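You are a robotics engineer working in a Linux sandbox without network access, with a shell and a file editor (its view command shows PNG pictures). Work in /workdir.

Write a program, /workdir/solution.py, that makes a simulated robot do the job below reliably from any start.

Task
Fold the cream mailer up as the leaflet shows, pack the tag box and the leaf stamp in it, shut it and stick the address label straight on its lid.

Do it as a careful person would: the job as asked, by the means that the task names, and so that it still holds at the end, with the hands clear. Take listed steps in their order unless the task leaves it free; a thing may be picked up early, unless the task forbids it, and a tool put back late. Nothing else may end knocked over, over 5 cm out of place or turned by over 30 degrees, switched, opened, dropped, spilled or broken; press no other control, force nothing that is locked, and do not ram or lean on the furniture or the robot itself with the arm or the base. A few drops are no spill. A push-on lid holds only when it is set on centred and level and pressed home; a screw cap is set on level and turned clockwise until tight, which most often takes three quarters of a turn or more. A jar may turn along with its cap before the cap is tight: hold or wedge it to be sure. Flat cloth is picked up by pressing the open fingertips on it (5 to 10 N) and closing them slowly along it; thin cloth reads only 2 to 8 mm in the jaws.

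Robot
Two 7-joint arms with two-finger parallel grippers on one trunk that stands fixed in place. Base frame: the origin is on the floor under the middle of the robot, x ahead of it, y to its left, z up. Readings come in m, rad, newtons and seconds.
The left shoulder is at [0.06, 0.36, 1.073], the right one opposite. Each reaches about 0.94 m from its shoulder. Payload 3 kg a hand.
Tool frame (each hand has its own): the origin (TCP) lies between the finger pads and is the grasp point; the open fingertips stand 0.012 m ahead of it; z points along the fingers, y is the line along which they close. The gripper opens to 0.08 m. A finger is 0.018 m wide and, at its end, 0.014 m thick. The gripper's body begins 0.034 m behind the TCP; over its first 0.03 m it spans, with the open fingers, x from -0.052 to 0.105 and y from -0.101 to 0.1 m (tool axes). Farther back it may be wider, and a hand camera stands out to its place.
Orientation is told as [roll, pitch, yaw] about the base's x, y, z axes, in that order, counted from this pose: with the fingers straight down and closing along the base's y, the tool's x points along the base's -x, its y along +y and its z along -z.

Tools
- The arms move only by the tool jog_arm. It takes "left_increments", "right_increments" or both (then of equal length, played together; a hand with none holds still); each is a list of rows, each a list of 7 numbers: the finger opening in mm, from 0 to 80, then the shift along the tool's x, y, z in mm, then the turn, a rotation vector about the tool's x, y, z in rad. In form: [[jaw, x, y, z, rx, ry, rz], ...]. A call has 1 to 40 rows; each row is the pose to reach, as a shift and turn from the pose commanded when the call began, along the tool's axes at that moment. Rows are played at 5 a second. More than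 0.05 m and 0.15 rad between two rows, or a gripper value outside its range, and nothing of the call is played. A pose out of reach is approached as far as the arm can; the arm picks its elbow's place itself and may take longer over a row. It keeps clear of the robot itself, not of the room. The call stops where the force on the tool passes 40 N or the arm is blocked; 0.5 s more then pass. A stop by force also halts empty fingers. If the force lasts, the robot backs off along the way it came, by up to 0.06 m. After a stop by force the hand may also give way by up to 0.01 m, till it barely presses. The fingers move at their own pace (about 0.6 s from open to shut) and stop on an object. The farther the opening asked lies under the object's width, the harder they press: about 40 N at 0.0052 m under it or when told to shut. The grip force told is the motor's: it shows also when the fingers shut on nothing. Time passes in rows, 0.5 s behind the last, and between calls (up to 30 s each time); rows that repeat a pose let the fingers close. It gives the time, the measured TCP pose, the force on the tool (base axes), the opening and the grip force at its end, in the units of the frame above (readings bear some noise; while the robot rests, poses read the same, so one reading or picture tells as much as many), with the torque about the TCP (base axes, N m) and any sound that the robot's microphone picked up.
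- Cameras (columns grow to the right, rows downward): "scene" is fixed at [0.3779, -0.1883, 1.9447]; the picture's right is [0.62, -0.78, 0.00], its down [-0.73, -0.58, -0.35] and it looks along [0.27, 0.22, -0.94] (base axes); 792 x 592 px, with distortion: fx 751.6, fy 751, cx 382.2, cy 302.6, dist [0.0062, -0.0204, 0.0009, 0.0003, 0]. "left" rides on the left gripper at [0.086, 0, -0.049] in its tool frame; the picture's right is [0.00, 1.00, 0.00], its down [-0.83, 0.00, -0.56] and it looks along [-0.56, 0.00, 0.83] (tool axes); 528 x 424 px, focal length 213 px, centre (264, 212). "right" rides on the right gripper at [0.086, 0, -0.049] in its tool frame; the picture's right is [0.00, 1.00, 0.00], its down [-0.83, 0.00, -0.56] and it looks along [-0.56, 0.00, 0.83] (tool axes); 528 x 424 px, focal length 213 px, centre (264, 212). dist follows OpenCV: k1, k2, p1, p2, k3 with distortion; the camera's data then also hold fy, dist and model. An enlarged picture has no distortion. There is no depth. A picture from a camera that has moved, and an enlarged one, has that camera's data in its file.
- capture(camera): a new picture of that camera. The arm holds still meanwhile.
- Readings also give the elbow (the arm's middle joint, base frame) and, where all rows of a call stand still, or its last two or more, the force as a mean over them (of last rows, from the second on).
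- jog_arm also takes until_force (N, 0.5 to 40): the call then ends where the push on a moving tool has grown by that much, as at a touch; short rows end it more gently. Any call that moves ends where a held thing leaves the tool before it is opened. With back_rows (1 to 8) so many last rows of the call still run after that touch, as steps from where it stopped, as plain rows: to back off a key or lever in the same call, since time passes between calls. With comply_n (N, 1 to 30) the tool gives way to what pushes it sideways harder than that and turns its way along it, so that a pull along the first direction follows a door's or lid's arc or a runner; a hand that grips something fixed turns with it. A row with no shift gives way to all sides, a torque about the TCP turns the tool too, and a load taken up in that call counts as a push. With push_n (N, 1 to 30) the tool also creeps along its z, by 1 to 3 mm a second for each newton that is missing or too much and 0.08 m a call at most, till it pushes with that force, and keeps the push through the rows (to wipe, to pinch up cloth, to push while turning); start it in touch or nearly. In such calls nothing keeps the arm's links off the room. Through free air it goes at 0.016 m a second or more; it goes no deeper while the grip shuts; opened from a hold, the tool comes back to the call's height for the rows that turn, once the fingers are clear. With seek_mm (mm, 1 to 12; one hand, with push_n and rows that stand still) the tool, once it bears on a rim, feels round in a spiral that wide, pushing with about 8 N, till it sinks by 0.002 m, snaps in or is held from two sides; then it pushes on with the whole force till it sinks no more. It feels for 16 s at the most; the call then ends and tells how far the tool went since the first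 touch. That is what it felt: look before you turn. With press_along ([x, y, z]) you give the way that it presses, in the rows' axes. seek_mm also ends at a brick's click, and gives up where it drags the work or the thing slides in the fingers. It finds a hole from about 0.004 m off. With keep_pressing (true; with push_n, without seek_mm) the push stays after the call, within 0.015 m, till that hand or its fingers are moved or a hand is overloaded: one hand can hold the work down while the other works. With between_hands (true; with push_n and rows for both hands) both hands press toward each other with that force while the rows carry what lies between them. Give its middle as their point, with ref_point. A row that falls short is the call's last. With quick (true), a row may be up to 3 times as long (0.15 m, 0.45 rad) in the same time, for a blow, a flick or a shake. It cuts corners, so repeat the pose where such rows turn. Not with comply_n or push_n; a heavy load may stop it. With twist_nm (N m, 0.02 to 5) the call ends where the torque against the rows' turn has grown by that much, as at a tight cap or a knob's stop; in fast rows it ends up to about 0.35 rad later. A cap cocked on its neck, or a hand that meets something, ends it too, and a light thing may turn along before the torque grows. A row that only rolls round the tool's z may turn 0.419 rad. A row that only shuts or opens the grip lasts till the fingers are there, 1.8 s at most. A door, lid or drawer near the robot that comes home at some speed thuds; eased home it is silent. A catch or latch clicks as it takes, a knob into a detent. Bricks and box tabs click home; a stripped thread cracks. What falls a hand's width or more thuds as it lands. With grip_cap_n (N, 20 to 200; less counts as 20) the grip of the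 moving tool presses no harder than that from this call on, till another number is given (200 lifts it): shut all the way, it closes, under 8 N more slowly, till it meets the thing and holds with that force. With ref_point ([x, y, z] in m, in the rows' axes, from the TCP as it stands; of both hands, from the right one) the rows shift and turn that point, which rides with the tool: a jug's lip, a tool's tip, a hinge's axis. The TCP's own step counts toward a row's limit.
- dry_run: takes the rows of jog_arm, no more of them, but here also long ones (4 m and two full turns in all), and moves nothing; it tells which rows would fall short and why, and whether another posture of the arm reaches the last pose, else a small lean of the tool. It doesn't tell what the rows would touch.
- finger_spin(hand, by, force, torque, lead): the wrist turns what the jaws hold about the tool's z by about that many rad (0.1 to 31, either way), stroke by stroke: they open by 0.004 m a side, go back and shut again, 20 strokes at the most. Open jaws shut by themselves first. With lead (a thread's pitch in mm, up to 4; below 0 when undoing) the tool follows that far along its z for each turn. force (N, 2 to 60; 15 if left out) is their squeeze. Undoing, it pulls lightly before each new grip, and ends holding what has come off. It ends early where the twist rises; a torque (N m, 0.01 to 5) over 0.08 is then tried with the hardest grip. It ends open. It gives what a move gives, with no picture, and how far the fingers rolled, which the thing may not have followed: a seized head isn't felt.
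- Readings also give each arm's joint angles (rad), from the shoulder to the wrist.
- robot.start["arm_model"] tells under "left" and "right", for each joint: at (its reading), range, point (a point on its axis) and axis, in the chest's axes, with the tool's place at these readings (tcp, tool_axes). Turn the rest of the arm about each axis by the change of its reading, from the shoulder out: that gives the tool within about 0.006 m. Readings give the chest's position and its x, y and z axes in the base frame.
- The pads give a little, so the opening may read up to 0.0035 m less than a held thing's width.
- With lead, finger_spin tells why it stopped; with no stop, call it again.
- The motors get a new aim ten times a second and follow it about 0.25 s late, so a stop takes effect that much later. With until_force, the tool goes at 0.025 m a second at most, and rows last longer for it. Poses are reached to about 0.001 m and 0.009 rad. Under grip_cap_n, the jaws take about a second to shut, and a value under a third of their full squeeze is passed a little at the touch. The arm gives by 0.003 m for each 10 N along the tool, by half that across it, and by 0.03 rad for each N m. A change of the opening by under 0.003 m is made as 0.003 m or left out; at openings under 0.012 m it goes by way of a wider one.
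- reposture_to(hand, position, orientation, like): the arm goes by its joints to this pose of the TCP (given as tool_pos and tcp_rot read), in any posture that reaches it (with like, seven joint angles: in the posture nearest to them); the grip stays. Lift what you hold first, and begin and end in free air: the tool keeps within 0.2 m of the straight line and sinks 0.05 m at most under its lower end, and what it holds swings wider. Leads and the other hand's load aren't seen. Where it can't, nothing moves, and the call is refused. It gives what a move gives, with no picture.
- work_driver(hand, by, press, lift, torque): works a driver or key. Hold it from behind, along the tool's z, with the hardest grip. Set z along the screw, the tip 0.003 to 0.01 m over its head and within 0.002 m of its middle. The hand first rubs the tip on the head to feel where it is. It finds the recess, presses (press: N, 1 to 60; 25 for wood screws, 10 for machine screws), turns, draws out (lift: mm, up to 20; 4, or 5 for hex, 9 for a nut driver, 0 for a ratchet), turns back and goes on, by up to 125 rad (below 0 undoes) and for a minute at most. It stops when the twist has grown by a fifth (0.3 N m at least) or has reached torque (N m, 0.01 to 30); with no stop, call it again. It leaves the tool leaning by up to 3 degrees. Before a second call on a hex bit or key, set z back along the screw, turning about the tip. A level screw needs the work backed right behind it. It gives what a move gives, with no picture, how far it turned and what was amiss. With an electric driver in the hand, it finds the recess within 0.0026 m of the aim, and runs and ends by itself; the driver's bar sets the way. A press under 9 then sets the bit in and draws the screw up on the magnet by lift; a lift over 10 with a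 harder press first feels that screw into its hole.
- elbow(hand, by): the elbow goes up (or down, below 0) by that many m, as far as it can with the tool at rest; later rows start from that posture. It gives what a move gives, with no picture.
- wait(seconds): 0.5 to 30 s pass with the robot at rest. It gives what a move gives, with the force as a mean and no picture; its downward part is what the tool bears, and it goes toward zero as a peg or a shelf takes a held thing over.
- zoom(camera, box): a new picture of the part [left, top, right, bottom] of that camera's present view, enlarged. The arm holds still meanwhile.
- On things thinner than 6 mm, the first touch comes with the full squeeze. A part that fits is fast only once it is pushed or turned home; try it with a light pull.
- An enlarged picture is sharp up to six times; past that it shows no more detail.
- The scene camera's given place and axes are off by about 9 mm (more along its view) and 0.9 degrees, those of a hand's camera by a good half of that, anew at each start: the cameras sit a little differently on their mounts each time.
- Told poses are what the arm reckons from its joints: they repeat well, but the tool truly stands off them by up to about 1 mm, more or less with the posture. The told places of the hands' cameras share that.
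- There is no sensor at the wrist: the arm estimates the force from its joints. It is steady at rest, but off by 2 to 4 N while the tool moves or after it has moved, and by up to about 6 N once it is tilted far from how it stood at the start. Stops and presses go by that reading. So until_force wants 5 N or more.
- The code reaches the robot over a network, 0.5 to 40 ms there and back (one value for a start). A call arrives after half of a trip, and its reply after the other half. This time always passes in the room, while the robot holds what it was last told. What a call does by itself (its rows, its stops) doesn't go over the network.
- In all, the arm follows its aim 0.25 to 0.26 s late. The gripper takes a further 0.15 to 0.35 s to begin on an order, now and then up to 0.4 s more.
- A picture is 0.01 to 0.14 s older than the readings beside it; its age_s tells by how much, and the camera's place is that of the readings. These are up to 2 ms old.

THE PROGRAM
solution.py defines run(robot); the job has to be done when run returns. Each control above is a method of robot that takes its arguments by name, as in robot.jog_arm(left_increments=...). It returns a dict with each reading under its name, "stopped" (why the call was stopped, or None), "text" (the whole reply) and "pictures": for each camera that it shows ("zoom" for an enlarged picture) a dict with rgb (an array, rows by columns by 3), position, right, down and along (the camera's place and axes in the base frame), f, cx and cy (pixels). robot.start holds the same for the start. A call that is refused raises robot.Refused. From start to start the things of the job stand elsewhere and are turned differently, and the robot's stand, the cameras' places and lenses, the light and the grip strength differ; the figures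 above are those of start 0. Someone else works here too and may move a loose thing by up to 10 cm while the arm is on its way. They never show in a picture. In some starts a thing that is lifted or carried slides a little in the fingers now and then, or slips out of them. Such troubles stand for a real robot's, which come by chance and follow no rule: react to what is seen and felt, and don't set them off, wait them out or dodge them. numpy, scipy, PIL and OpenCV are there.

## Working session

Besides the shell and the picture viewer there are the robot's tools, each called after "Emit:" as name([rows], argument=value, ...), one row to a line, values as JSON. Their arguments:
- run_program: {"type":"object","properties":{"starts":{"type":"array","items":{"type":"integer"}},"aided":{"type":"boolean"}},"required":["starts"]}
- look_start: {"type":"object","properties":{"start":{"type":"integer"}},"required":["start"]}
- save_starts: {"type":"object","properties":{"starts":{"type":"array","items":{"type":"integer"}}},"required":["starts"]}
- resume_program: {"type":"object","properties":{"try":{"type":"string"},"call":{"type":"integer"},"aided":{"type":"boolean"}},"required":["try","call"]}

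Start 0 reads:
time_s: 0.0
left_tool_pos: [0.5352, 0.2577, 1.0108]
left_tcp_rot: [0.0, 0.0, 0.0]
left_ft_force: [0.0, 0.0, 0.0]
left_torque: [0.0, 0.0, 0.0]
left_gripper_width: 0.08
left_grasp_force: 0.0
left_joint angles: [0.119, -0.108, 0.093, 2.361, 0.012, 0.888, 0.202]
left_elbow: [0.1059, 0.3472, 1.3961]
right_tool_pos: [0.3695, -0.6435, 1.0265]
right_tcp_rot: [0.0, 0.0, 0.0]
right_ft_force: [0.0, 0.0, 0.0]
right_torque: [0.0, 0.0, 0.0]
right_gripper_width: 0.08
right_grasp_force: 0.0
right_joint angles: [-0.737, -0.332, -0.005, 2.548, -0.002, 0.925, -0.74]
right_elbow: [0.041, -0.344, 1.3991]
chest position: [0.0001, 0.0001, 1.0731]
chest axes: [[1.0, 0.0, 0.0], [0.0, 1.0, 0.0], [0.0, 0.0, 1.0]]
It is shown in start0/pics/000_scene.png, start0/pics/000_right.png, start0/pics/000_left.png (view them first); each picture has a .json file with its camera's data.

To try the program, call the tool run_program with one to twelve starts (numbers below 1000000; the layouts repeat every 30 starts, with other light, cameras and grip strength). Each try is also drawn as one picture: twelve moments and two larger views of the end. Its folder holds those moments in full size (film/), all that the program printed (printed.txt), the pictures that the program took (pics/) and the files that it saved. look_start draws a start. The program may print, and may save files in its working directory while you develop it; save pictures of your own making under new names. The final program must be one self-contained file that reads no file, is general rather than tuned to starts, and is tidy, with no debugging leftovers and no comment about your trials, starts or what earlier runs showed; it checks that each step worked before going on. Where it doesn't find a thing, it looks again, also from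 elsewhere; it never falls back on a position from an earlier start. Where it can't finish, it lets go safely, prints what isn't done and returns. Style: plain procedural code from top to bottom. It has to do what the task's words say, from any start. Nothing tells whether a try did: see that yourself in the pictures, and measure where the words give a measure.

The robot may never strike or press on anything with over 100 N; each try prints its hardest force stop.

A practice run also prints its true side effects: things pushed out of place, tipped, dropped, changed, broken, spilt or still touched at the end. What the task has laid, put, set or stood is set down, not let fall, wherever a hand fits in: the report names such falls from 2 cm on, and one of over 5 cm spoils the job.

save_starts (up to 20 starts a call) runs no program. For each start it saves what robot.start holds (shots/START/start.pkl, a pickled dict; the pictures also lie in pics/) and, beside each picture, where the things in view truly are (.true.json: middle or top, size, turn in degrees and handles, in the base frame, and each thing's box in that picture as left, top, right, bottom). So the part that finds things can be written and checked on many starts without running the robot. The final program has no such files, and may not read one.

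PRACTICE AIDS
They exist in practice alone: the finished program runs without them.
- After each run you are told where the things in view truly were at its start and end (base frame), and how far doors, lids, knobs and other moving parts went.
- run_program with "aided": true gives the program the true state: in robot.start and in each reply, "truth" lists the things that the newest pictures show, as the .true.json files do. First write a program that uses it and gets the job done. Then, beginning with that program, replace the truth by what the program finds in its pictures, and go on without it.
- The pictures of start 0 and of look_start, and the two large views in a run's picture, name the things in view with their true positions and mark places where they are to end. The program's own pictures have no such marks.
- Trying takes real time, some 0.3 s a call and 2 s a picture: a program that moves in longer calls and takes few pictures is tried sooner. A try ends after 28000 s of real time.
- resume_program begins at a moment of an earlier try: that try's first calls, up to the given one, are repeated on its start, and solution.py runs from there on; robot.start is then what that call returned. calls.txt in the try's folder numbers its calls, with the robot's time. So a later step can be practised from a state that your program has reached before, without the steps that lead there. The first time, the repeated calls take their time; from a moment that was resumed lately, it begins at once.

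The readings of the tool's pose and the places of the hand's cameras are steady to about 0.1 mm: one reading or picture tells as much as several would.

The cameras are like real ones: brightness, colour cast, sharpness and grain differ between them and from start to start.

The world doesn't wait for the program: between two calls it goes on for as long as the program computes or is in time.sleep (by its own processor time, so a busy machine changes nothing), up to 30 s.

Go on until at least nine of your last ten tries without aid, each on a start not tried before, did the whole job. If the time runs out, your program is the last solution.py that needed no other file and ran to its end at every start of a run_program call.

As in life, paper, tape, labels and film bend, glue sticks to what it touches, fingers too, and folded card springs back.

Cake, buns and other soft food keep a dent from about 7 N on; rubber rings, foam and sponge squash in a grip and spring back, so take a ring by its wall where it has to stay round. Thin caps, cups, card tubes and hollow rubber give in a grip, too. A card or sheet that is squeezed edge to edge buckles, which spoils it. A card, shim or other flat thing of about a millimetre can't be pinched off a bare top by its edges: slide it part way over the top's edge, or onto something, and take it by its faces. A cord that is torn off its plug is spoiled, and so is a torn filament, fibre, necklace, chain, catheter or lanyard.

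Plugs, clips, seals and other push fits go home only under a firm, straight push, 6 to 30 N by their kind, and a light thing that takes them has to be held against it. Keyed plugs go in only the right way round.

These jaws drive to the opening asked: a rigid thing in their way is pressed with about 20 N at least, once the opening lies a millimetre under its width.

```bash
cd /workdir; ls -laR . | head -50; cat start0/pics/*.json; nproc; free -g; python3 -V
```

```text
.:
total 16
drwxr-xr-x  4 agent agent 4096 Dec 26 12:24 .
drwxr-xr-x 22 root  root  4096 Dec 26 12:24 ..
drwxr-xr-x  2 agent agent 4096 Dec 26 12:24 pics
drwxr-xr-x  3 agent agent 4096 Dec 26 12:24 start0

./pics:
total 8
drwxr-xr-x 2 agent agent 4096 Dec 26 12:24 .
drwxr-xr-x 4 agent agent 4096 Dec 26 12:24 ..

./start0:
total 12
drwxr-xr-x 3 agent agent 4096 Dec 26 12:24 .
drwxr-xr-x 4 agent agent 4096 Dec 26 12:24 ..
drwxr-xr-x 2 agent agent 4096 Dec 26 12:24 pics

./start0/pics:
total 1440
drwxr-xr-x 2 agent agent   4096 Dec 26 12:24 .
drwxr-xr-x 3 agent agent   4096 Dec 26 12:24 ..
-rw-r--r-- 1 agent agent    194 Jan  1  1970 000_left.json
-rw-r--r-- 1 agent agent 344857 Jan  1  1970 000_left.png
-rw-r--r-- 1 agent agent    194 Jan  1  1970 000_right.json
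-rw-r--r-- 1 agent agent 315480 Jan  1  1970 000_right.png
-rw-r--r-- 1 agent agent    275 Jan  1  1970 000_scene.json
-rw-r--r-- 1 agent agent 784228 Jan  1  1970 000_scene.png
{"position": [0.4491, 0.2571, 1.0587], "right": [0.0012, 1.0, 0.0003], "down": [0.8272, -0.0012, 0.562], "along": [0.562, -0.0004, -0.8272], "f": 212.7, "cx": 264.0, "cy": 212.0, "age_s": 0.043}{"position": [0.2826, -0.6436, 1.0757], "right": [0.0003, 1.0, 0.0004], "down": [0.827, -0.0005, 0.5622], "along": [0.5622, 0.0002, -0.827], "f": 212.7, "cx": 264.0, "cy": 212.0, "age_s": 0.043}{"position": [0.3779, -0.1883, 1.9447], "right": [0.622, -0.783, 0.0], "down": [-0.7345, -0.5835, -0.3465], "along": [0.2713, 0.2155, -0.9381], "f": 751.6, "cx": 382.2, "cy": 302.6, "fy": 751.0, "dist": [0.0062, -0.0204, 0.0009, 0.0003, 0], "model": "radial", "age_s": 0.055}2
               total        used        free      shared  buff/cache   available
Mem:               3           0           3           0           0           3
Swap:              0           0           0
Python 3.13.15
```

View /workdir/start0/pics/000_scene.png

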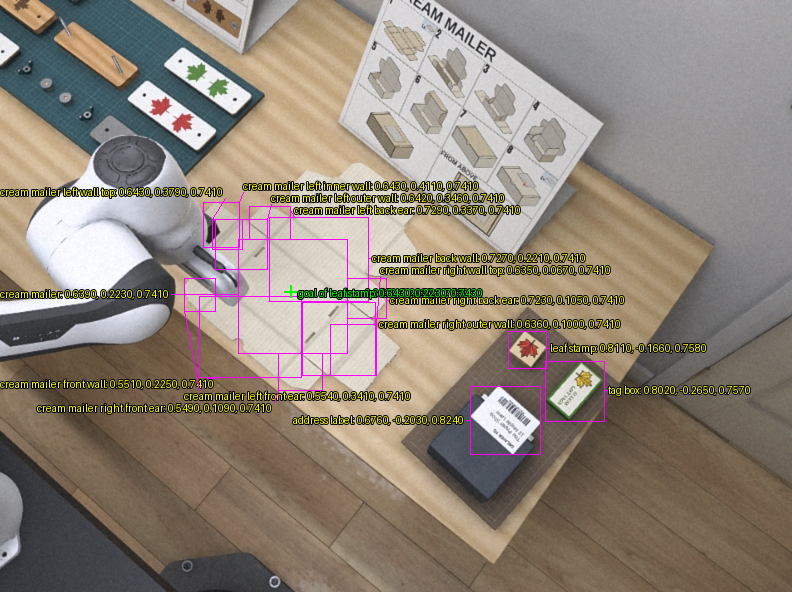

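View /workdir/start0/pics/000_left.png

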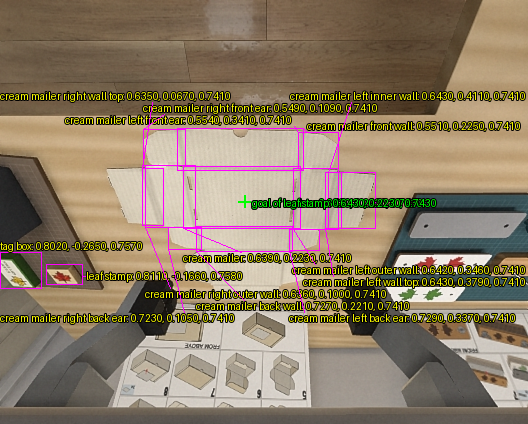

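View /workdir/start0/pics/000_right.png

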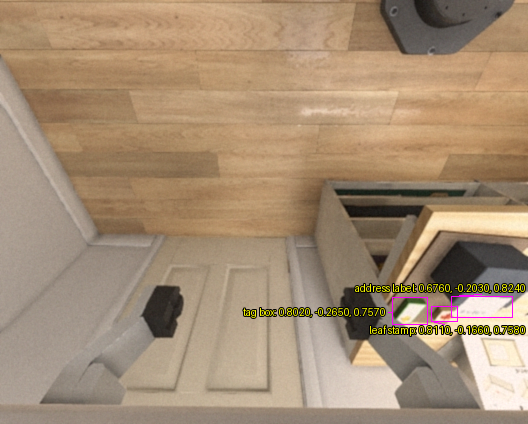

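Emit:
save_starts(starts=[0,1,2,3,4,5,6,7,8,9,10,11,12,13,14,15,16,17,18,19])

```text
shots/0: start.pkl, pics/000_scene.true.json, pics/000_right.true.json, pics/000_left.true.json
shots/1: start.pkl, pics/000_scene.true.json, pics/000_right.true.json, pics/000_left.true.json
shots/2: start.pkl, pics/000_scene.true.json, pics/000_right.true.json, pics/000_left.true.json
shots/3: start.pkl, pics/000_scene.true.json, pics/000_right.true.json, pics/000_left.true.json
shots/4: start.pkl, pics/000_scene.true.json, pics/000_right.true.json, pics/000_left.true.json
shots/5: start.pkl, pics/000_scene.true.json, pics/000_right.true.json, pics/000_left.true.json
shots/6: start.pkl, pics/000_scene.true.json, pics/000_right.true.json, pics/000_left.true.json
shots/7: start.pkl, pics/000_scene.true.json, pics/000_right.true.json, pics/000_left.true.json
shots/8: start.pkl, pics/000_scene.true.json, pics/000_right.true.json, pics/000_left.true.json
shots/9: start.pkl, pics/000_scene.true.json, pics/000_right.true.json, pics/000_left.true.json
shots/10: start.pkl, pics/000_scene.true.json, pics/000_right.true.json, pics/000_left.true.json
shots/11: start.pkl, pics/000_scene.true.json, pics/000_right.true.json, pics/000_left.true.json
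shots/12: start.pkl, pics/000_scene.true.json, pics/000_right.true.json, pics/000_left.true.json
shots/13: start.pkl, pics/000_scene.true.json, pics/000_right.true.json, pics/000_left.true.json
shots/14: start.pkl, pics/000_scene.true.json, pics/000_right.true.json, pics/000_left.true.json
shots/15: start.pkl, pics/000_scene.true.json, pics/000_right.true.json, pics/000_left.true.json
shots/16: start.pkl, pics/000_scene.true.json, pics/000_right.true.json, pics/000_left.true.json
shots/17: start.pkl, pics/000_scene.true.json, pics/000_right.true.json, pics/000_left.true.json
shots/18: start.pkl, pics/000_scene.true.json, pics/000_right.true.json, pics/000_left.true.json
shots/19: start.pkl, pics/000_scene.true.json, pics/000_right.true.json, pics/000_left.true.json
```

```bash
cd /workdir; ls shots shots/0 shots/0/pics; cat shots/0/pics/*scene.true.json; pip list 2>/dev/null
```

```text
shots:
0
1
10
11
12
13
14
15
16
17
18
19
2
3
4
5
6
7
8
9

shots/0:
pics
start.pkl

shots/0/pics:
000_left.json
000_left.png
000_left.true.json
000_right.json
000_right.png
000_right.true.json
000_scene.json
000_scene.png
000_scene.true.json
{"time_s": 0.0, "things": [{"name": "cream mailer", "centre": [0.639, 0.223, 0.741], "size": [0.186, 0.118, 0.003], "yaw": -91.0, "tilt": 0, "foot_top_z": [0.74, 0.743], "box": [238, 239, 347, 353]}, {"name": "tag box", "centre": [0.802, -0.265, 0.757], "size": [0.09, 0.048, 0.017], "yaw": 175.0, "tilt": 0, "foot_top_z": [0.749, 0.766], "box": [545, 361, 604, 421]}, {"name": "cream mailer inside", "top": [0.643, 0.223, 0.743], "size": [0.142, 0.091], "yaw": -91.0}, {"name": "leaf stamp", "centre": [0.811, -0.166, 0.758], "size": [0.045, 0.045, 0.018], "yaw": 89.0, "tilt": 0, "foot_top_z": [0.749, 0.767], "box": [508, 331, 546, 368]}, {"name": "address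 label", "centre": [0.676, -0.203, 0.824], "size": [0.084, 0.066, 0.0], "yaw": 85.0, "tilt": 0, "foot_top_z": [0.824, 0.825], "box": [470, 386, 540, 454]}, {"name": "cream mailer front wall", "centre": [0.551, 0.225, 0.741], "moves": "turns", "axis": [0.02, 1.0, 0.0], "pivot": [0.58, 0.224, 0.741], "now": 0.0, "shut_open": [90.0, 0.0], "box": [199, 296, 301, 377]}, {"name": "cream mailer left front ear", "centre": [0.554, 0.341, 0.741], "handles": [[0.559, 0.362, 0.741]], "moves": "turns", "axis": [1.0, -0.02, 0.0], "pivot": [0.552, 0.315, 0.741], "now": -0.0, "shut_open": [90.0, 0.0], "box": [184, 278, 215, 311]}, {"name": "cream mailer left outer wall", "centre": [0.642, 0.346, 0.741], "moves": "turns", "axis": [1.0, -0.02, 0.0], "pivot": [0.641, 0.316, 0.741], "now": -0.0, "shut_open": [90.0, 0.0], "box": [215, 219, 267, 269]}, {"name": "cream mailer right front ear", "centre": [0.549, 0.109, 0.741], "handles": [[0.552, 0.088, 0.741]], "moves": "turns", "axis": [-1.0, 0.02, 0.0], "pivot": [0.547, 0.135, 0.741], "now": -0.0, "shut_open": [90.0, 0.0], "box": [278, 353, 322, 390]}, {"name": "cream mailer left wall top", "centre": [0.643, 0.379, 0.741], "moves": "turns", "axis": [1.0, -0.02, 0.0], "pivot": [0.642, 0.375, 0.741], "now": 0.0, "shut_open": [90.0, 0.0], "box": [212, 219, 242, 249]}, {"name": "cream mailer right outer wall", "centre": [0.636, 0.1, 0.741], "moves": "turns", "axis": [-1.0, 0.02, 0.0], "pivot": [0.637, 0.13, 0.741], "now": -0.0, "shut_open": [90.0, 0.0], "box": [302, 302, 375, 375]}, {"name": "cream mailer left inner wall", "centre": [0.643, 0.411, 0.741], "handles": [[0.644, 0.432, 0.741]], "moves": "turns", "axis": [1.0, -0.02, 0.0], "pivot": [0.643, 0.382, 0.741], "now": 0.0, "shut_open": [90.0, 0.0], "box": [203, 202, 239, 247]}, {"name": "cream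 mailer back wall", "centre": [0.727, 0.221, 0.741], "moves": "turns", "axis": [-0.02, -1.0, 0.0], "pivot": [0.698, 0.221, 0.741], "now": -0.0, "shut_open": [90.0, 0.0], "box": [269, 217, 368, 301]}, {"name": "cream mailer left back ear", "centre": [0.729, 0.337, 0.741], "handles": [[0.725, 0.358, 0.741]], "moves": "turns", "axis": [1.0, -0.02, 0.0], "pivot": [0.73, 0.311, 0.741], "now": 0.0, "shut_open": [90.0, 0.0], "box": [249, 206, 290, 239]}, {"name": "cream mailer right wall top", "centre": [0.635, 0.067, 0.741], "moves": "turns", "axis": [-1.0, 0.02, 0.0], "pivot": [0.635, 0.071, 0.741], "now": 0.0, "shut_open": [90.0, 0.0], "box": [330, 324, 376, 375]}, {"name": "cream mailer right back ear", "centre": [0.723, 0.105, 0.741], "handles": [[0.719, 0.084, 0.741]], "moves": "turns", "axis": [-1.0, 0.02, 0.0], "pivot": [0.726, 0.131, 0.741], "now": 0.0, "shut_open": [90.0, 0.0], "box": [347, 278, 386, 318]}]}
```

```bash
cd /workdir; python3 - <<'E'
import json,glob,pickle
for s in range(20):
    th={}
    for c in ['scene','left','right']:
        for t in json.load(open(f'shots/{s}/pics/000_{c}.true.json'))['things']:
            th[t['name']]=t
    if s==0:
        for k,t in th.items(): print({a:b for a,b in t.items() if a!='box'})
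    print(s, *[f"{k[:6]} {th[k]['centre']} {th[k]['size']} {th[k]['yaw']}" for k in ['cream mailer','tag box','leaf stamp','address label'] if k in th], len(th))
d=pickle.load(open('shots/0/start.pkl','rb'))
for k,v in d.items():
    if k!='pictures': print(k,v)
print({k:(list(v.keys())) for k,v in d['pictures'].items()})
E
python3 -c "import numpy,scipy,cv2,PIL;print(numpy.__version__,scipy.__version__,cv2.__version__,PIL.__version__)"; python3 -c "import matplotlib"; python3 -c "import mujoco"
```

```text
{'name': 'cream mailer', 'centre': [0.639, 0.223, 0.741], 'size': [0.186, 0.118, 0.003], 'yaw': -91.0, 'tilt': 0, 'foot_top_z': [0.74, 0.743]}
{'name': 'tag box', 'centre': [0.802, -0.265, 0.757], 'size': [0.09, 0.048, 0.017], 'yaw': 175.0, 'tilt': 0, 'foot_top_z': [0.749, 0.766]}
{'name': 'cream mailer inside', 'top': [0.643, 0.223, 0.743], 'size': [0.142, 0.091], 'yaw': -91.0}
{'name': 'leaf stamp', 'centre': [0.811, -0.166, 0.758], 'size': [0.045, 0.045, 0.018], 'yaw': 89.0, 'tilt': 0, 'foot_top_z': [0.749, 0.767]}
{'name': 'address label', 'centre': [0.676, -0.203, 0.824], 'size': [0.084, 0.066, 0.0], 'yaw': 85.0, 'tilt': 0, 'foot_top_z': [0.824, 0.825]}
{'name': 'cream mailer front wall', 'centre': [0.551, 0.225, 0.741], 'moves': 'turns', 'axis': [0.02, 1.0, 0.0], 'pivot': [0.58, 0.224, 0.741], 'now': 0.0, 'shut_open': [90.0, 0.0]}
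{'name': 'cream mailer left front ear', 'centre': [0.554, 0.341, 0.741], 'handles': [[0.559, 0.362, 0.741]], 'moves': 'turns', 'axis': [1.0, -0.02, 0.0], 'pivot': [0.552, 0.315, 0.741], 'now': -0.0, 'shut_open': [90.0, 0.0]}
{'name': 'cream mailer left outer wall', 'centre': [0.642, 0.346, 0.741], 'moves': 'turns', 'axis': [1.0, -0.02, 0.0], 'pivot': [0.641, 0.316, 0.741], 'now': -0.0, 'shut_open': [90.0, 0.0]}
{'name': 'cream mailer right front ear', 'centre': [0.549, 0.109, 0.741], 'handles': [[0.552, 0.088, 0.741]], 'moves': 'turns', 'axis': [-1.0, 0.02, 0.0], 'pivot': [0.547, 0.135, 0.741], 'now': -0.0, 'shut_open': [90.0, 0.0]}
{'name': 'cream mailer left wall top', 'centre': [0.643, 0.379, 0.741], 'moves': 'turns', 'axis': [1.0, -0.02, 0.0], 'pivot': [0.642, 0.375, 0.741], 'now': 0.0, 'shut_open': [90.0, 0.0]}
{'name': 'cream mailer right outer wall', 'centre': [0.636, 0.1, 0.741], 'moves': 'turns', 'axis': [-1.0, 0.02, 0.0], 'pivot': [0.637, 0.13, 0.741], 'now': -0.0, 'shut_open': [90.0, 0.0]}
{'name': 'cream mailer left inner wall', 'centre': [0.643, 0.411, 0.741], 'handles': [[0.644, 0.432, 0.741]], 'moves': 'turns', 'axis': [1.0, -0.02, 0.0], 'pivot': [0.643, 0.382, 0.741], 'now': 0.0, 'shut_open': [90.0, 0.0]}
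{'name': 'cream mailer back wall', 'centre': [0.727, 0.221, 0.741], 'moves': 'turns', 'axis': [-0.02, -1.0, 0.0], 'pivot': [0.698, 0.221, 0.741], 'now': -0.0, 'shut_open': [90.0, 0.0]}
{'name': 'cream mailer left back ear', 'centre': [0.729, 0.337, 0.741], 'handles': [[0.725, 0.358, 0.741]], 'moves': 'turns', 'axis': [1.0, -0.02, 0.0], 'pivot': [0.73, 0.311, 0.741], 'now': 0.0, 'shut_open': [90.0, 0.0]}
{'name': 'cream mailer right wall top', 'centre': [0.635, 0.067, 0.741], 'moves': 'turns', 'axis': [-1.0, 0.02, 0.0], 'pivot': [0.635, 0.071, 0.741], 'now': 0.0, 'shut_open': [90.0, 0.0]}
{'name': 'cream mailer right back ear', 'centre': [0.723, 0.105, 0.741], 'handles': [[0.719, 0.084, 0.741]], 'moves': 'turns', 'axis': [-1.0, 0.02, 0.0], 'pivot': [0.726, 0.131, 0.741], 'now': 0.0, 'shut_open': [90.0, 0.0]}
0 cream  [0.639, 0.223, 0.741] [0.186, 0.118, 0.003] -91.0 tag bo [0.802, -0.265, 0.757] [0.09, 0.048, 0.017] 175.0 leaf s [0.811, -0.166, 0.758] [0.045, 0.045, 0.018] 89.0 addres [0.676, -0.203, 0.824] [0.084, 0.066, 0.0] 85.0 16
1 cream  [0.6, 0.258, 0.741] [0.186, 0.118, 0.003] -109.0 tag bo [0.619, -0.143, 0.757] [0.09, 0.048, 0.017] 2.0 leaf s [0.622, -0.243, 0.758] [0.045, 0.045, 0.018] -84.0 addres [0.751, -0.189, 0.824] [0.084, 0.066, 0.0] -88.0 16
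2 cream  [0.508, 0.133, 0.741] [0.186, 0.118, 0.003] -90.0 tag bo [0.445, -0.241, 0.757] [0.09, 0.048, 0.017] 5.0 leaf s [0.454, -0.341, 0.758] [0.045, 0.045, 0.018] -81.0 addres [0.58, -0.279, 0.824] [0.084, 0.066, 0.0] -85.0 16
3 cream  [0.48, 0.143, 0.741] [0.186, 0.118, 0.003] -106.0 tag bo [0.489, -0.227, 0.757] [0.09, 0.048, 0.017] -6.0 leaf s [0.479, -0.326, 0.758] [0.045, 0.045, 0.018] -92.0 addres [0.614, -0.289, 0.824] [0.084, 0.066, 0.0] -96.0 16
4 cream  [0.596, 0.2, 0.741] [0.186, 0.118, 0.003] -109.0 tag bo [0.614, -0.172, 0.757] [0.09, 0.048, 0.017] -4.0 leaf s [0.606, -0.271, 0.758] [0.045, 0.045, 0.018] -90.0 addres [0.741, -0.231, 0.824] [0.084, 0.066, 0.0] -94.0 16
5 cream  [0.521, 0.138, 0.741] [0.186, 0.118, 0.003] -85.0 tag bo [0.514, -0.243, 0.757] [0.09, 0.048, 0.017] -1.0 leaf s [0.511, -0.343, 0.758] [0.045, 0.045, 0.018] -87.0 addres [0.643, -0.296, 0.824] [0.084, 0.066, 0.0] -91.0 16
6 cream  [0.583, 0.132, 0.741] [0.186, 0.118, 0.003] -89.0 tag bo [0.49, -0.222, 0.757] [0.09, 0.048, 0.017] 0.0 leaf s [0.49, -0.322, 0.758] [0.045, 0.045, 0.018] -86.0 addres [0.621, -0.271, 0.824] [0.084, 0.066, 0.0] -90.0 16
7 cream  [0.6, 0.258, 0.741] [0.186, 0.118, 0.003] -99.0 tag bo [0.639, -0.084, 0.757] [0.09, 0.048, 0.017] 2.0 leaf s [0.642, -0.184, 0.758] [0.045, 0.045, 0.018] -84.0 addres [0.771, -0.13, 0.824] [0.084, 0.066, 0.0] -88.0 16
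8 cream  [0.572, 0.272, 0.741] [0.186, 0.118, 0.003] -104.0 tag bo [0.562, -0.073, 0.757] [0.09, 0.048, 0.017] -2.0 leaf s [0.559, -0.173, 0.758] [0.045, 0.045, 0.018] -88.0 addres [0.691, -0.126, 0.824] [0.084, 0.066, 0.0] -92.0 16
9 cream  [0.507, 0.199, 0.741] [0.186, 0.118, 0.003] -75.0 tag bo [0.514, -0.177, 0.757] [0.09, 0.048, 0.017] 2.0 leaf s [0.517, -0.277, 0.758] [0.045, 0.045, 0.018] -84.0 addres [0.647, -0.223, 0.824] [0.084, 0.066, 0.0] -88.0 16
10 cream  [0.611, 0.179, 0.741] [0.186, 0.118, 0.003] -96.0 tag bo [0.568, -0.179, 0.757] [0.09, 0.048, 0.017] 0.0 leaf s [0.569, -0.279, 0.758] [0.045, 0.045, 0.018] -86.0 addres [0.7, -0.228, 0.824] [0.084, 0.066, 0.0] -90.0 16
11 cream  [0.541, 0.25, 0.741] [0.186, 0.118, 0.003] -91.0 tag bo [0.503, -0.142, 0.757] [0.09, 0.048, 0.017] 1.0 leaf s [0.505, -0.242, 0.758] [0.045, 0.045, 0.018] -85.0 addres [0.635, -0.189, 0.824] [0.084, 0.066, 0.0] -89.0 16
12 cream  [0.486, 0.166, 0.741] [0.186, 0.118, 0.003] -100.0 tag bo [0.523, -0.189, 0.757] [0.09, 0.048, 0.017] 3.0 leaf s [0.529, -0.289, 0.758] [0.045, 0.045, 0.018] -83.0 addres [0.657, -0.231, 0.824] [0.084, 0.066, 0.0] -87.0 16
13 cream  [0.559, 0.347, 0.741] [0.186, 0.118, 0.003] -98.0 tag bo [0.496, -0.03, 0.757] [0.09, 0.048, 0.017] -5.0 leaf s [0.488, -0.13, 0.758] [0.045, 0.045, 0.018] -91.0 addres [0.622, -0.09, 0.824] [0.084, 0.066, 0.0] -95.0 16
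14 cream  [0.563, 0.238, 0.741] [0.186, 0.118, 0.003] -90.0 tag bo [0.503, -0.128, 0.757] [0.09, 0.048, 0.017] 2.0 leaf s [0.506, -0.228, 0.758] [0.045, 0.045, 0.018] -84.0 addres [0.636, -0.173, 0.824] [0.084, 0.066, 0.0] -88.0 16
15 cream  [0.546, 0.131, 0.741] [0.186, 0.118, 0.003] -100.0 tag bo [0.5, -0.218, 0.757] [0.09, 0.048, 0.017] -4.0 leaf s [0.494, -0.318, 0.758] [0.045, 0.045, 0.018] -90.0 addres [0.628, -0.276, 0.824] [0.084, 0.066, 0.0] -94.0 16
16 cream  [0.573, 0.319, 0.741] [0.186, 0.118, 0.003] -91.0 tag bo [0.61, -0.032, 0.757] [0.09, 0.048, 0.017] -2.0 leaf s [0.606, -0.132, 0.758] [0.045, 0.045, 0.018] -88.0 addres [0.738, -0.087, 0.824] [0.084, 0.066, 0.0] -92.0 16
17 cream  [0.658, 0.192, 0.741] [0.186, 0.118, 0.003] -64.0 tag bo [0.632, -0.18, 0.757] [0.09, 0.048, 0.017] 1.0 leaf s [0.633, -0.28, 0.758] [0.045, 0.045, 0.018] -85.0 addres [0.763, -0.229, 0.824] [0.084, 0.066, 0.0] -89.0 16
18 cream  [0.547, 0.3, 0.741] [0.186, 0.118, 0.003] -82.0 tag bo [0.533, -0.093, 0.757] [0.09, 0.048, 0.017] 0.0 leaf s [0.532, -0.193, 0.758] [0.045, 0.045, 0.018] -86.0 addres [0.664, -0.144, 0.824] [0.084, 0.066, 0.0] -90.0 16
19 cream  [0.565, 0.262, 0.741] [0.186, 0.118, 0.003] -87.0 tag bo [0.571, -0.084, 0.757] [0.09, 0.048, 0.017] -4.0 leaf s [0.565, -0.184, 0.758] [0.045, 0.045, 0.018] -90.0 addres [0.699, -0.142, 0.824] [0.084, 0.066, 0.0] -94.0 16
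stopped None
text time_s: 0.0
left_tool_pos: [0.5352, 0.2577, 1.0108]
left_tcp_rot: [0.0, 0.0, 0.0]
left_ft_force: [0.0, 0.0, 0.0]
left_torque: [0.0, 0.0, 0.0]
left_gripper_width: 0.08
left_grasp_force: 0.0
left_joint angles: [0.119, -0.108, 0.093, 2.361, 0.012, 0.888, 0.202]
left_elbow: [0.1059, 0.3472, 1.3961]
right_tool_pos: [0.3695, -0.6435, 1.0265]
right_tcp_rot: [0.0, 0.0, 0.0]
right_ft_force: [0.0, 0.0, 0.0]
right_torque: [0.0, 0.0, 0.0]
right_gripper_width: 0.08
right_grasp_force: 0.0
right_joint angles: [-0.737, -0.332, -0.005, 2.548, -0.002, 0.925, -0.74]
right_elbow: [0.041, -0.344, 1.3991]
chest position: [0.0001, 0.0001, 1.0731]
chest axes: [[1.0, 0.0, 0.0], [0.0, 1.0, 0.0], [0.0, 0.0, 1.0]]
time_s 0.0
left_tool_pos [0.5352, 0.2577, 1.0108]
left_tcp_rot [0.0, 0.0, 0.0]
left_ft_force [0.0, 0.0, 0.0]
left_torque [0.0, 0.0, 0.0]
left_gripper_width 0.08
left_grasp_force 0.0
left_joint angles [0.119, -0.108, 0.093, 2.361, 0.012, 0.888, 0.202]
left_elbow [0.1059, 0.3472, 1.3961]
right_tool_pos [0.3695, -0.6435, 1.0265]
right_tcp_rot [0.0, 0.0, 0.0]
right_ft_force [0.0, 0.0, 0.0]
right_torque [0.0, 0.0, 0.0]
right_gripper_width 0.08
right_grasp_force 0.0
right_joint angles [-0.737, -0.332, -0.005, 2.548, -0.002, 0.925, -0.74]
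right_elbow [0.041, -0.344, 1.3991]
chest position [0.0001, 0.0001, 1.0731]
chest axes [[1.0, 0.0, 0.0], [0.0, 1.0, 0.0], [0.0, 0.0, 1.0]]
arm_model {'left': {'at': [0.11816, -0.10821, 0.0932, 2.36108, 0.01274, 0.88855, 0.20263], 'range': [[-2.86234, 2.86234], [-1.72788, 1.72788], [-2.86234, 2.86234], [0.10472, 3.03687], [-2.86234, 2.86234], [-0.57596, 3.12414], [-3.64774, 2.07694]], 'point': [[0.06, 0.36, 0.0], [0.06, 0.36, 0.0], [0.0261, 0.364, 0.3141], [0.1063, 0.3468, 0.323], [0.4489, 0.2753, 0.1449], [0.4489, 0.2753, 0.1449], [0.5351, 0.2575, 0.0379]], 'axis': [[0.0, 0.0, -1.0], [0.1179, 0.993, 0.0], [0.1073, -0.0127, -0.9941], [0.2093, 0.9778, 0.0101], [-0.7602, 0.1562, 0.6306], [0.2014, 0.9795, 0.0001], [0.0001, -0.0002, 1.0]], 'slides': [False, False, False, False, False, False, False], 'tcp': [0.5351, 0.2576, -0.0621], 'tool_axes': [[-1.0, 0.0001, 0.0001], [0.0001, 1.0, 0.0002], [-0.0001, 0.0002, -1.0]]}, 'right': {'at': [-0.73583, -0.33074, -0.00593, 2.54731, -0.00244, 0.92537, -0.74054], 'range': [[-2.86234, 2.86234], [-1.72788, 1.72788], [-2.86234, 2.86234], [0.10472, 3.03687], [-2.86234, 2.86234], [-0.57596, 3.12414], [-3.64774, 2.07694]], 'point': [[0.06, -0.36, 0.0], [0.06, -0.36, 0.0], [-0.0161, -0.2911, 0.2989], [0.0414, -0.3438, 0.3257], [0.3045, -0.5842, 0.1605], [0.3045, -0.5842, 0.1605], [0.3694, -0.6436, 0.0535]], 'axis': [[0.0, 0.0, 1.0], [0.6712, 0.7413, 0.0], [-0.2408, 0.218, 0.9458], [0.6753, 0.7375, 0.0019], [0.5898, -0.5385, -0.6018], [0.6742, 0.7385, 0.0], [-0.0002, 0.0001, -1.0]], 'slides': [False, False, False, False, False, False, False], 'tcp': [0.3694, -0.6435, -0.0465], 'tool_axes': [[-1.0, -0.0007, 0.0002], [-0.0007, 1.0, 0.0001], [-0.0002, 0.0001, -1.0]]}}
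{'scene': ['position', 'right', 'down', 'along', 'f', 'cx', 'cy', 'fy', 'dist', 'model', 'age_s', 'rgb'], 'right': ['position', 'right', 'down', 'along', 'f', 'cx', 'cy', 'age_s', 'rgb'], 'left': ['position', 'right', 'down', 'along', 'f', 'cx', 'cy', 'age_s', 'rgb']}
2.3.5 1.16.1 4.12.0 12.3.0Traceback (most recent call last):
  File "<string>", line 1, in <module>
    import matplotlib
ModuleNotFoundError: No module named 'matplotlib'
```

```bash
cd /workdir; mkdir -p v; python3 - <<'E'
from PIL import Image
for k in range(2):
    W=Image.new('RGB',(528*3,395*3))
    for i in range(9):
        im=Image.open(f'shots/{k*9+i}/pics/000_scene.png').resize((528,395),Image.LANCZOS)
        W.paste(im,((i%3)*528,(i//3)*395))
    W.save(f'v/m{k}.png')
E
```

```text
(no output)
```

View /workdir/v/m0.png

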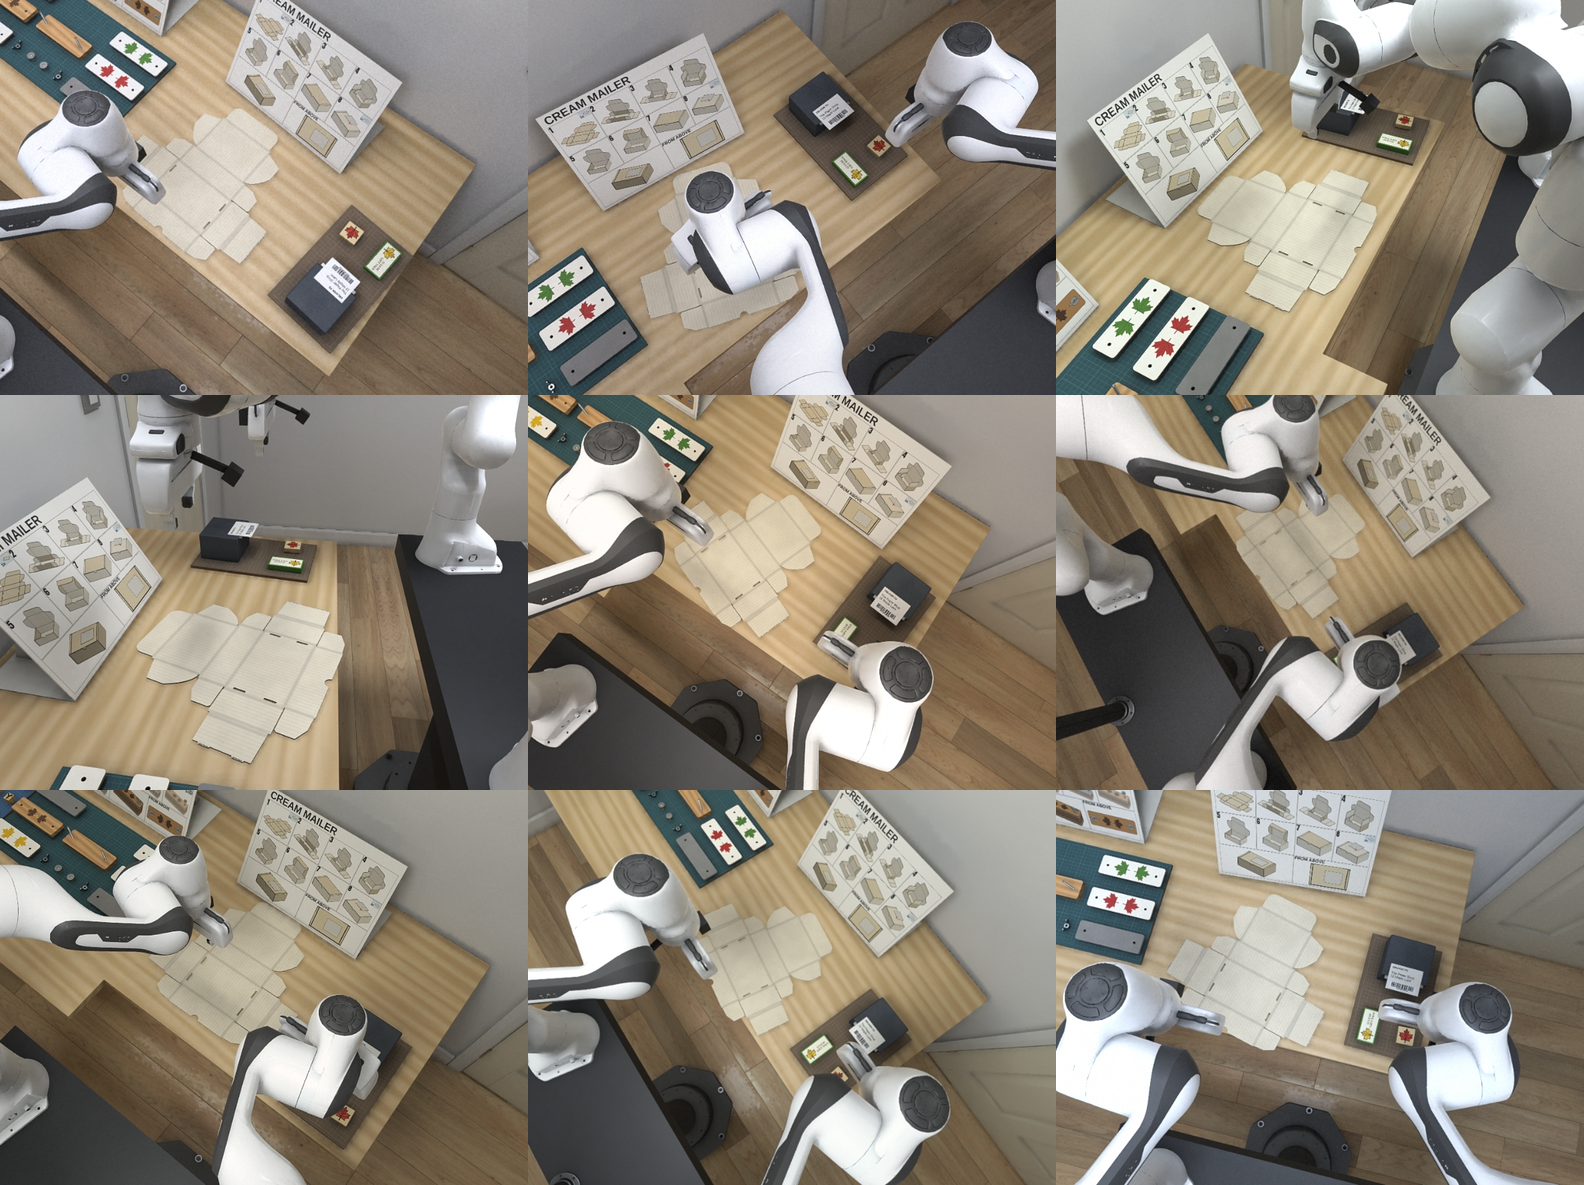

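View /workdir/v/m1.png

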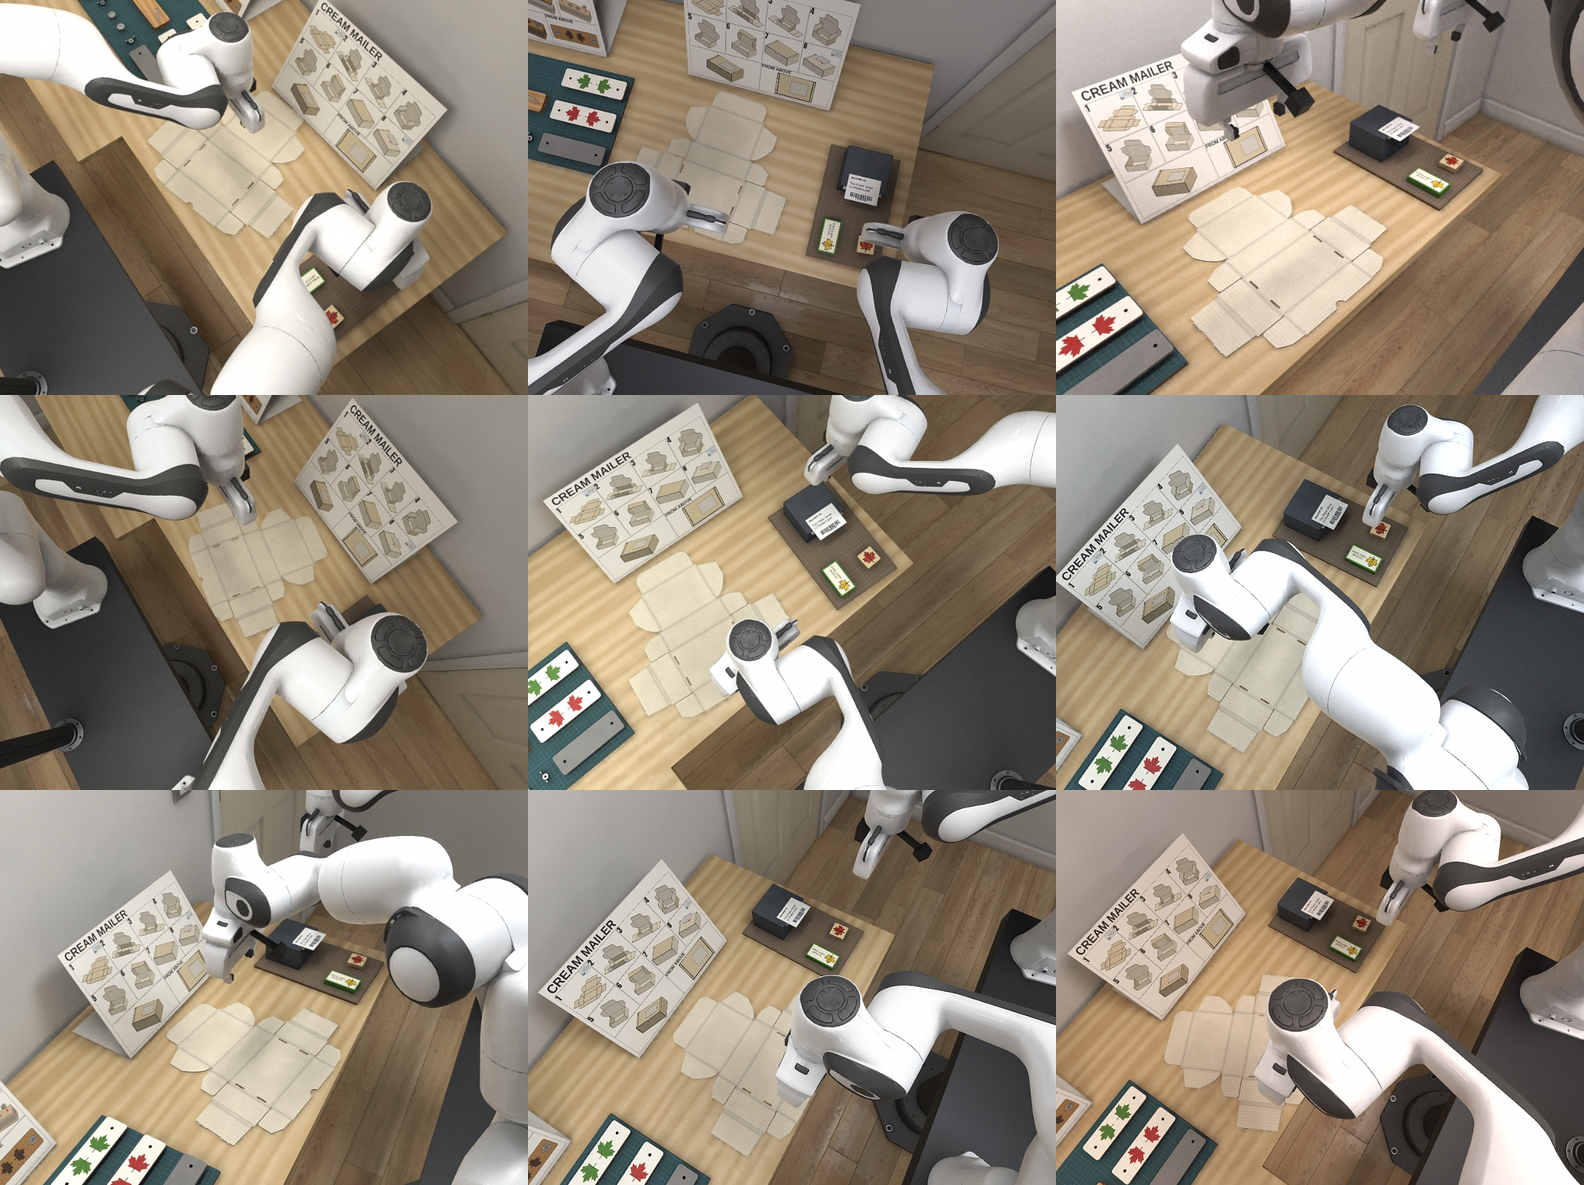

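Emit:
save_starts(starts=[20,21,22,23,24,25,26,27,28,29])

```text
shots/20: start.pkl, pics/000_scene.true.json, pics/000_right.true.json, pics/000_left.true.json
shots/21: start.pkl, pics/000_scene.true.json, pics/000_right.true.json, pics/000_left.true.json
shots/22: start.pkl, pics/000_scene.true.json, pics/000_right.true.json, pics/000_left.true.json
shots/23: start.pkl, pics/000_scene.true.json, pics/000_right.true.json, pics/000_left.true.json
shots/24: start.pkl, pics/000_scene.true.json, pics/000_right.true.json, pics/000_left.true.json
shots/25: start.pkl, pics/000_scene.true.json, pics/000_right.true.json, pics/000_left.true.json
shots/26: start.pkl, pics/000_scene.true.json, pics/000_right.true.json, pics/000_left.true.json
shots/27: start.pkl, pics/000_scene.true.json, pics/000_right.true.json, pics/000_left.true.json
shots/28: start.pkl, pics/000_scene.true.json, pics/000_right.true.json, pics/000_left.true.json
shots/29: start.pkl, pics/000_scene.true.json, pics/000_right.true.json, pics/000_left.true.json
```

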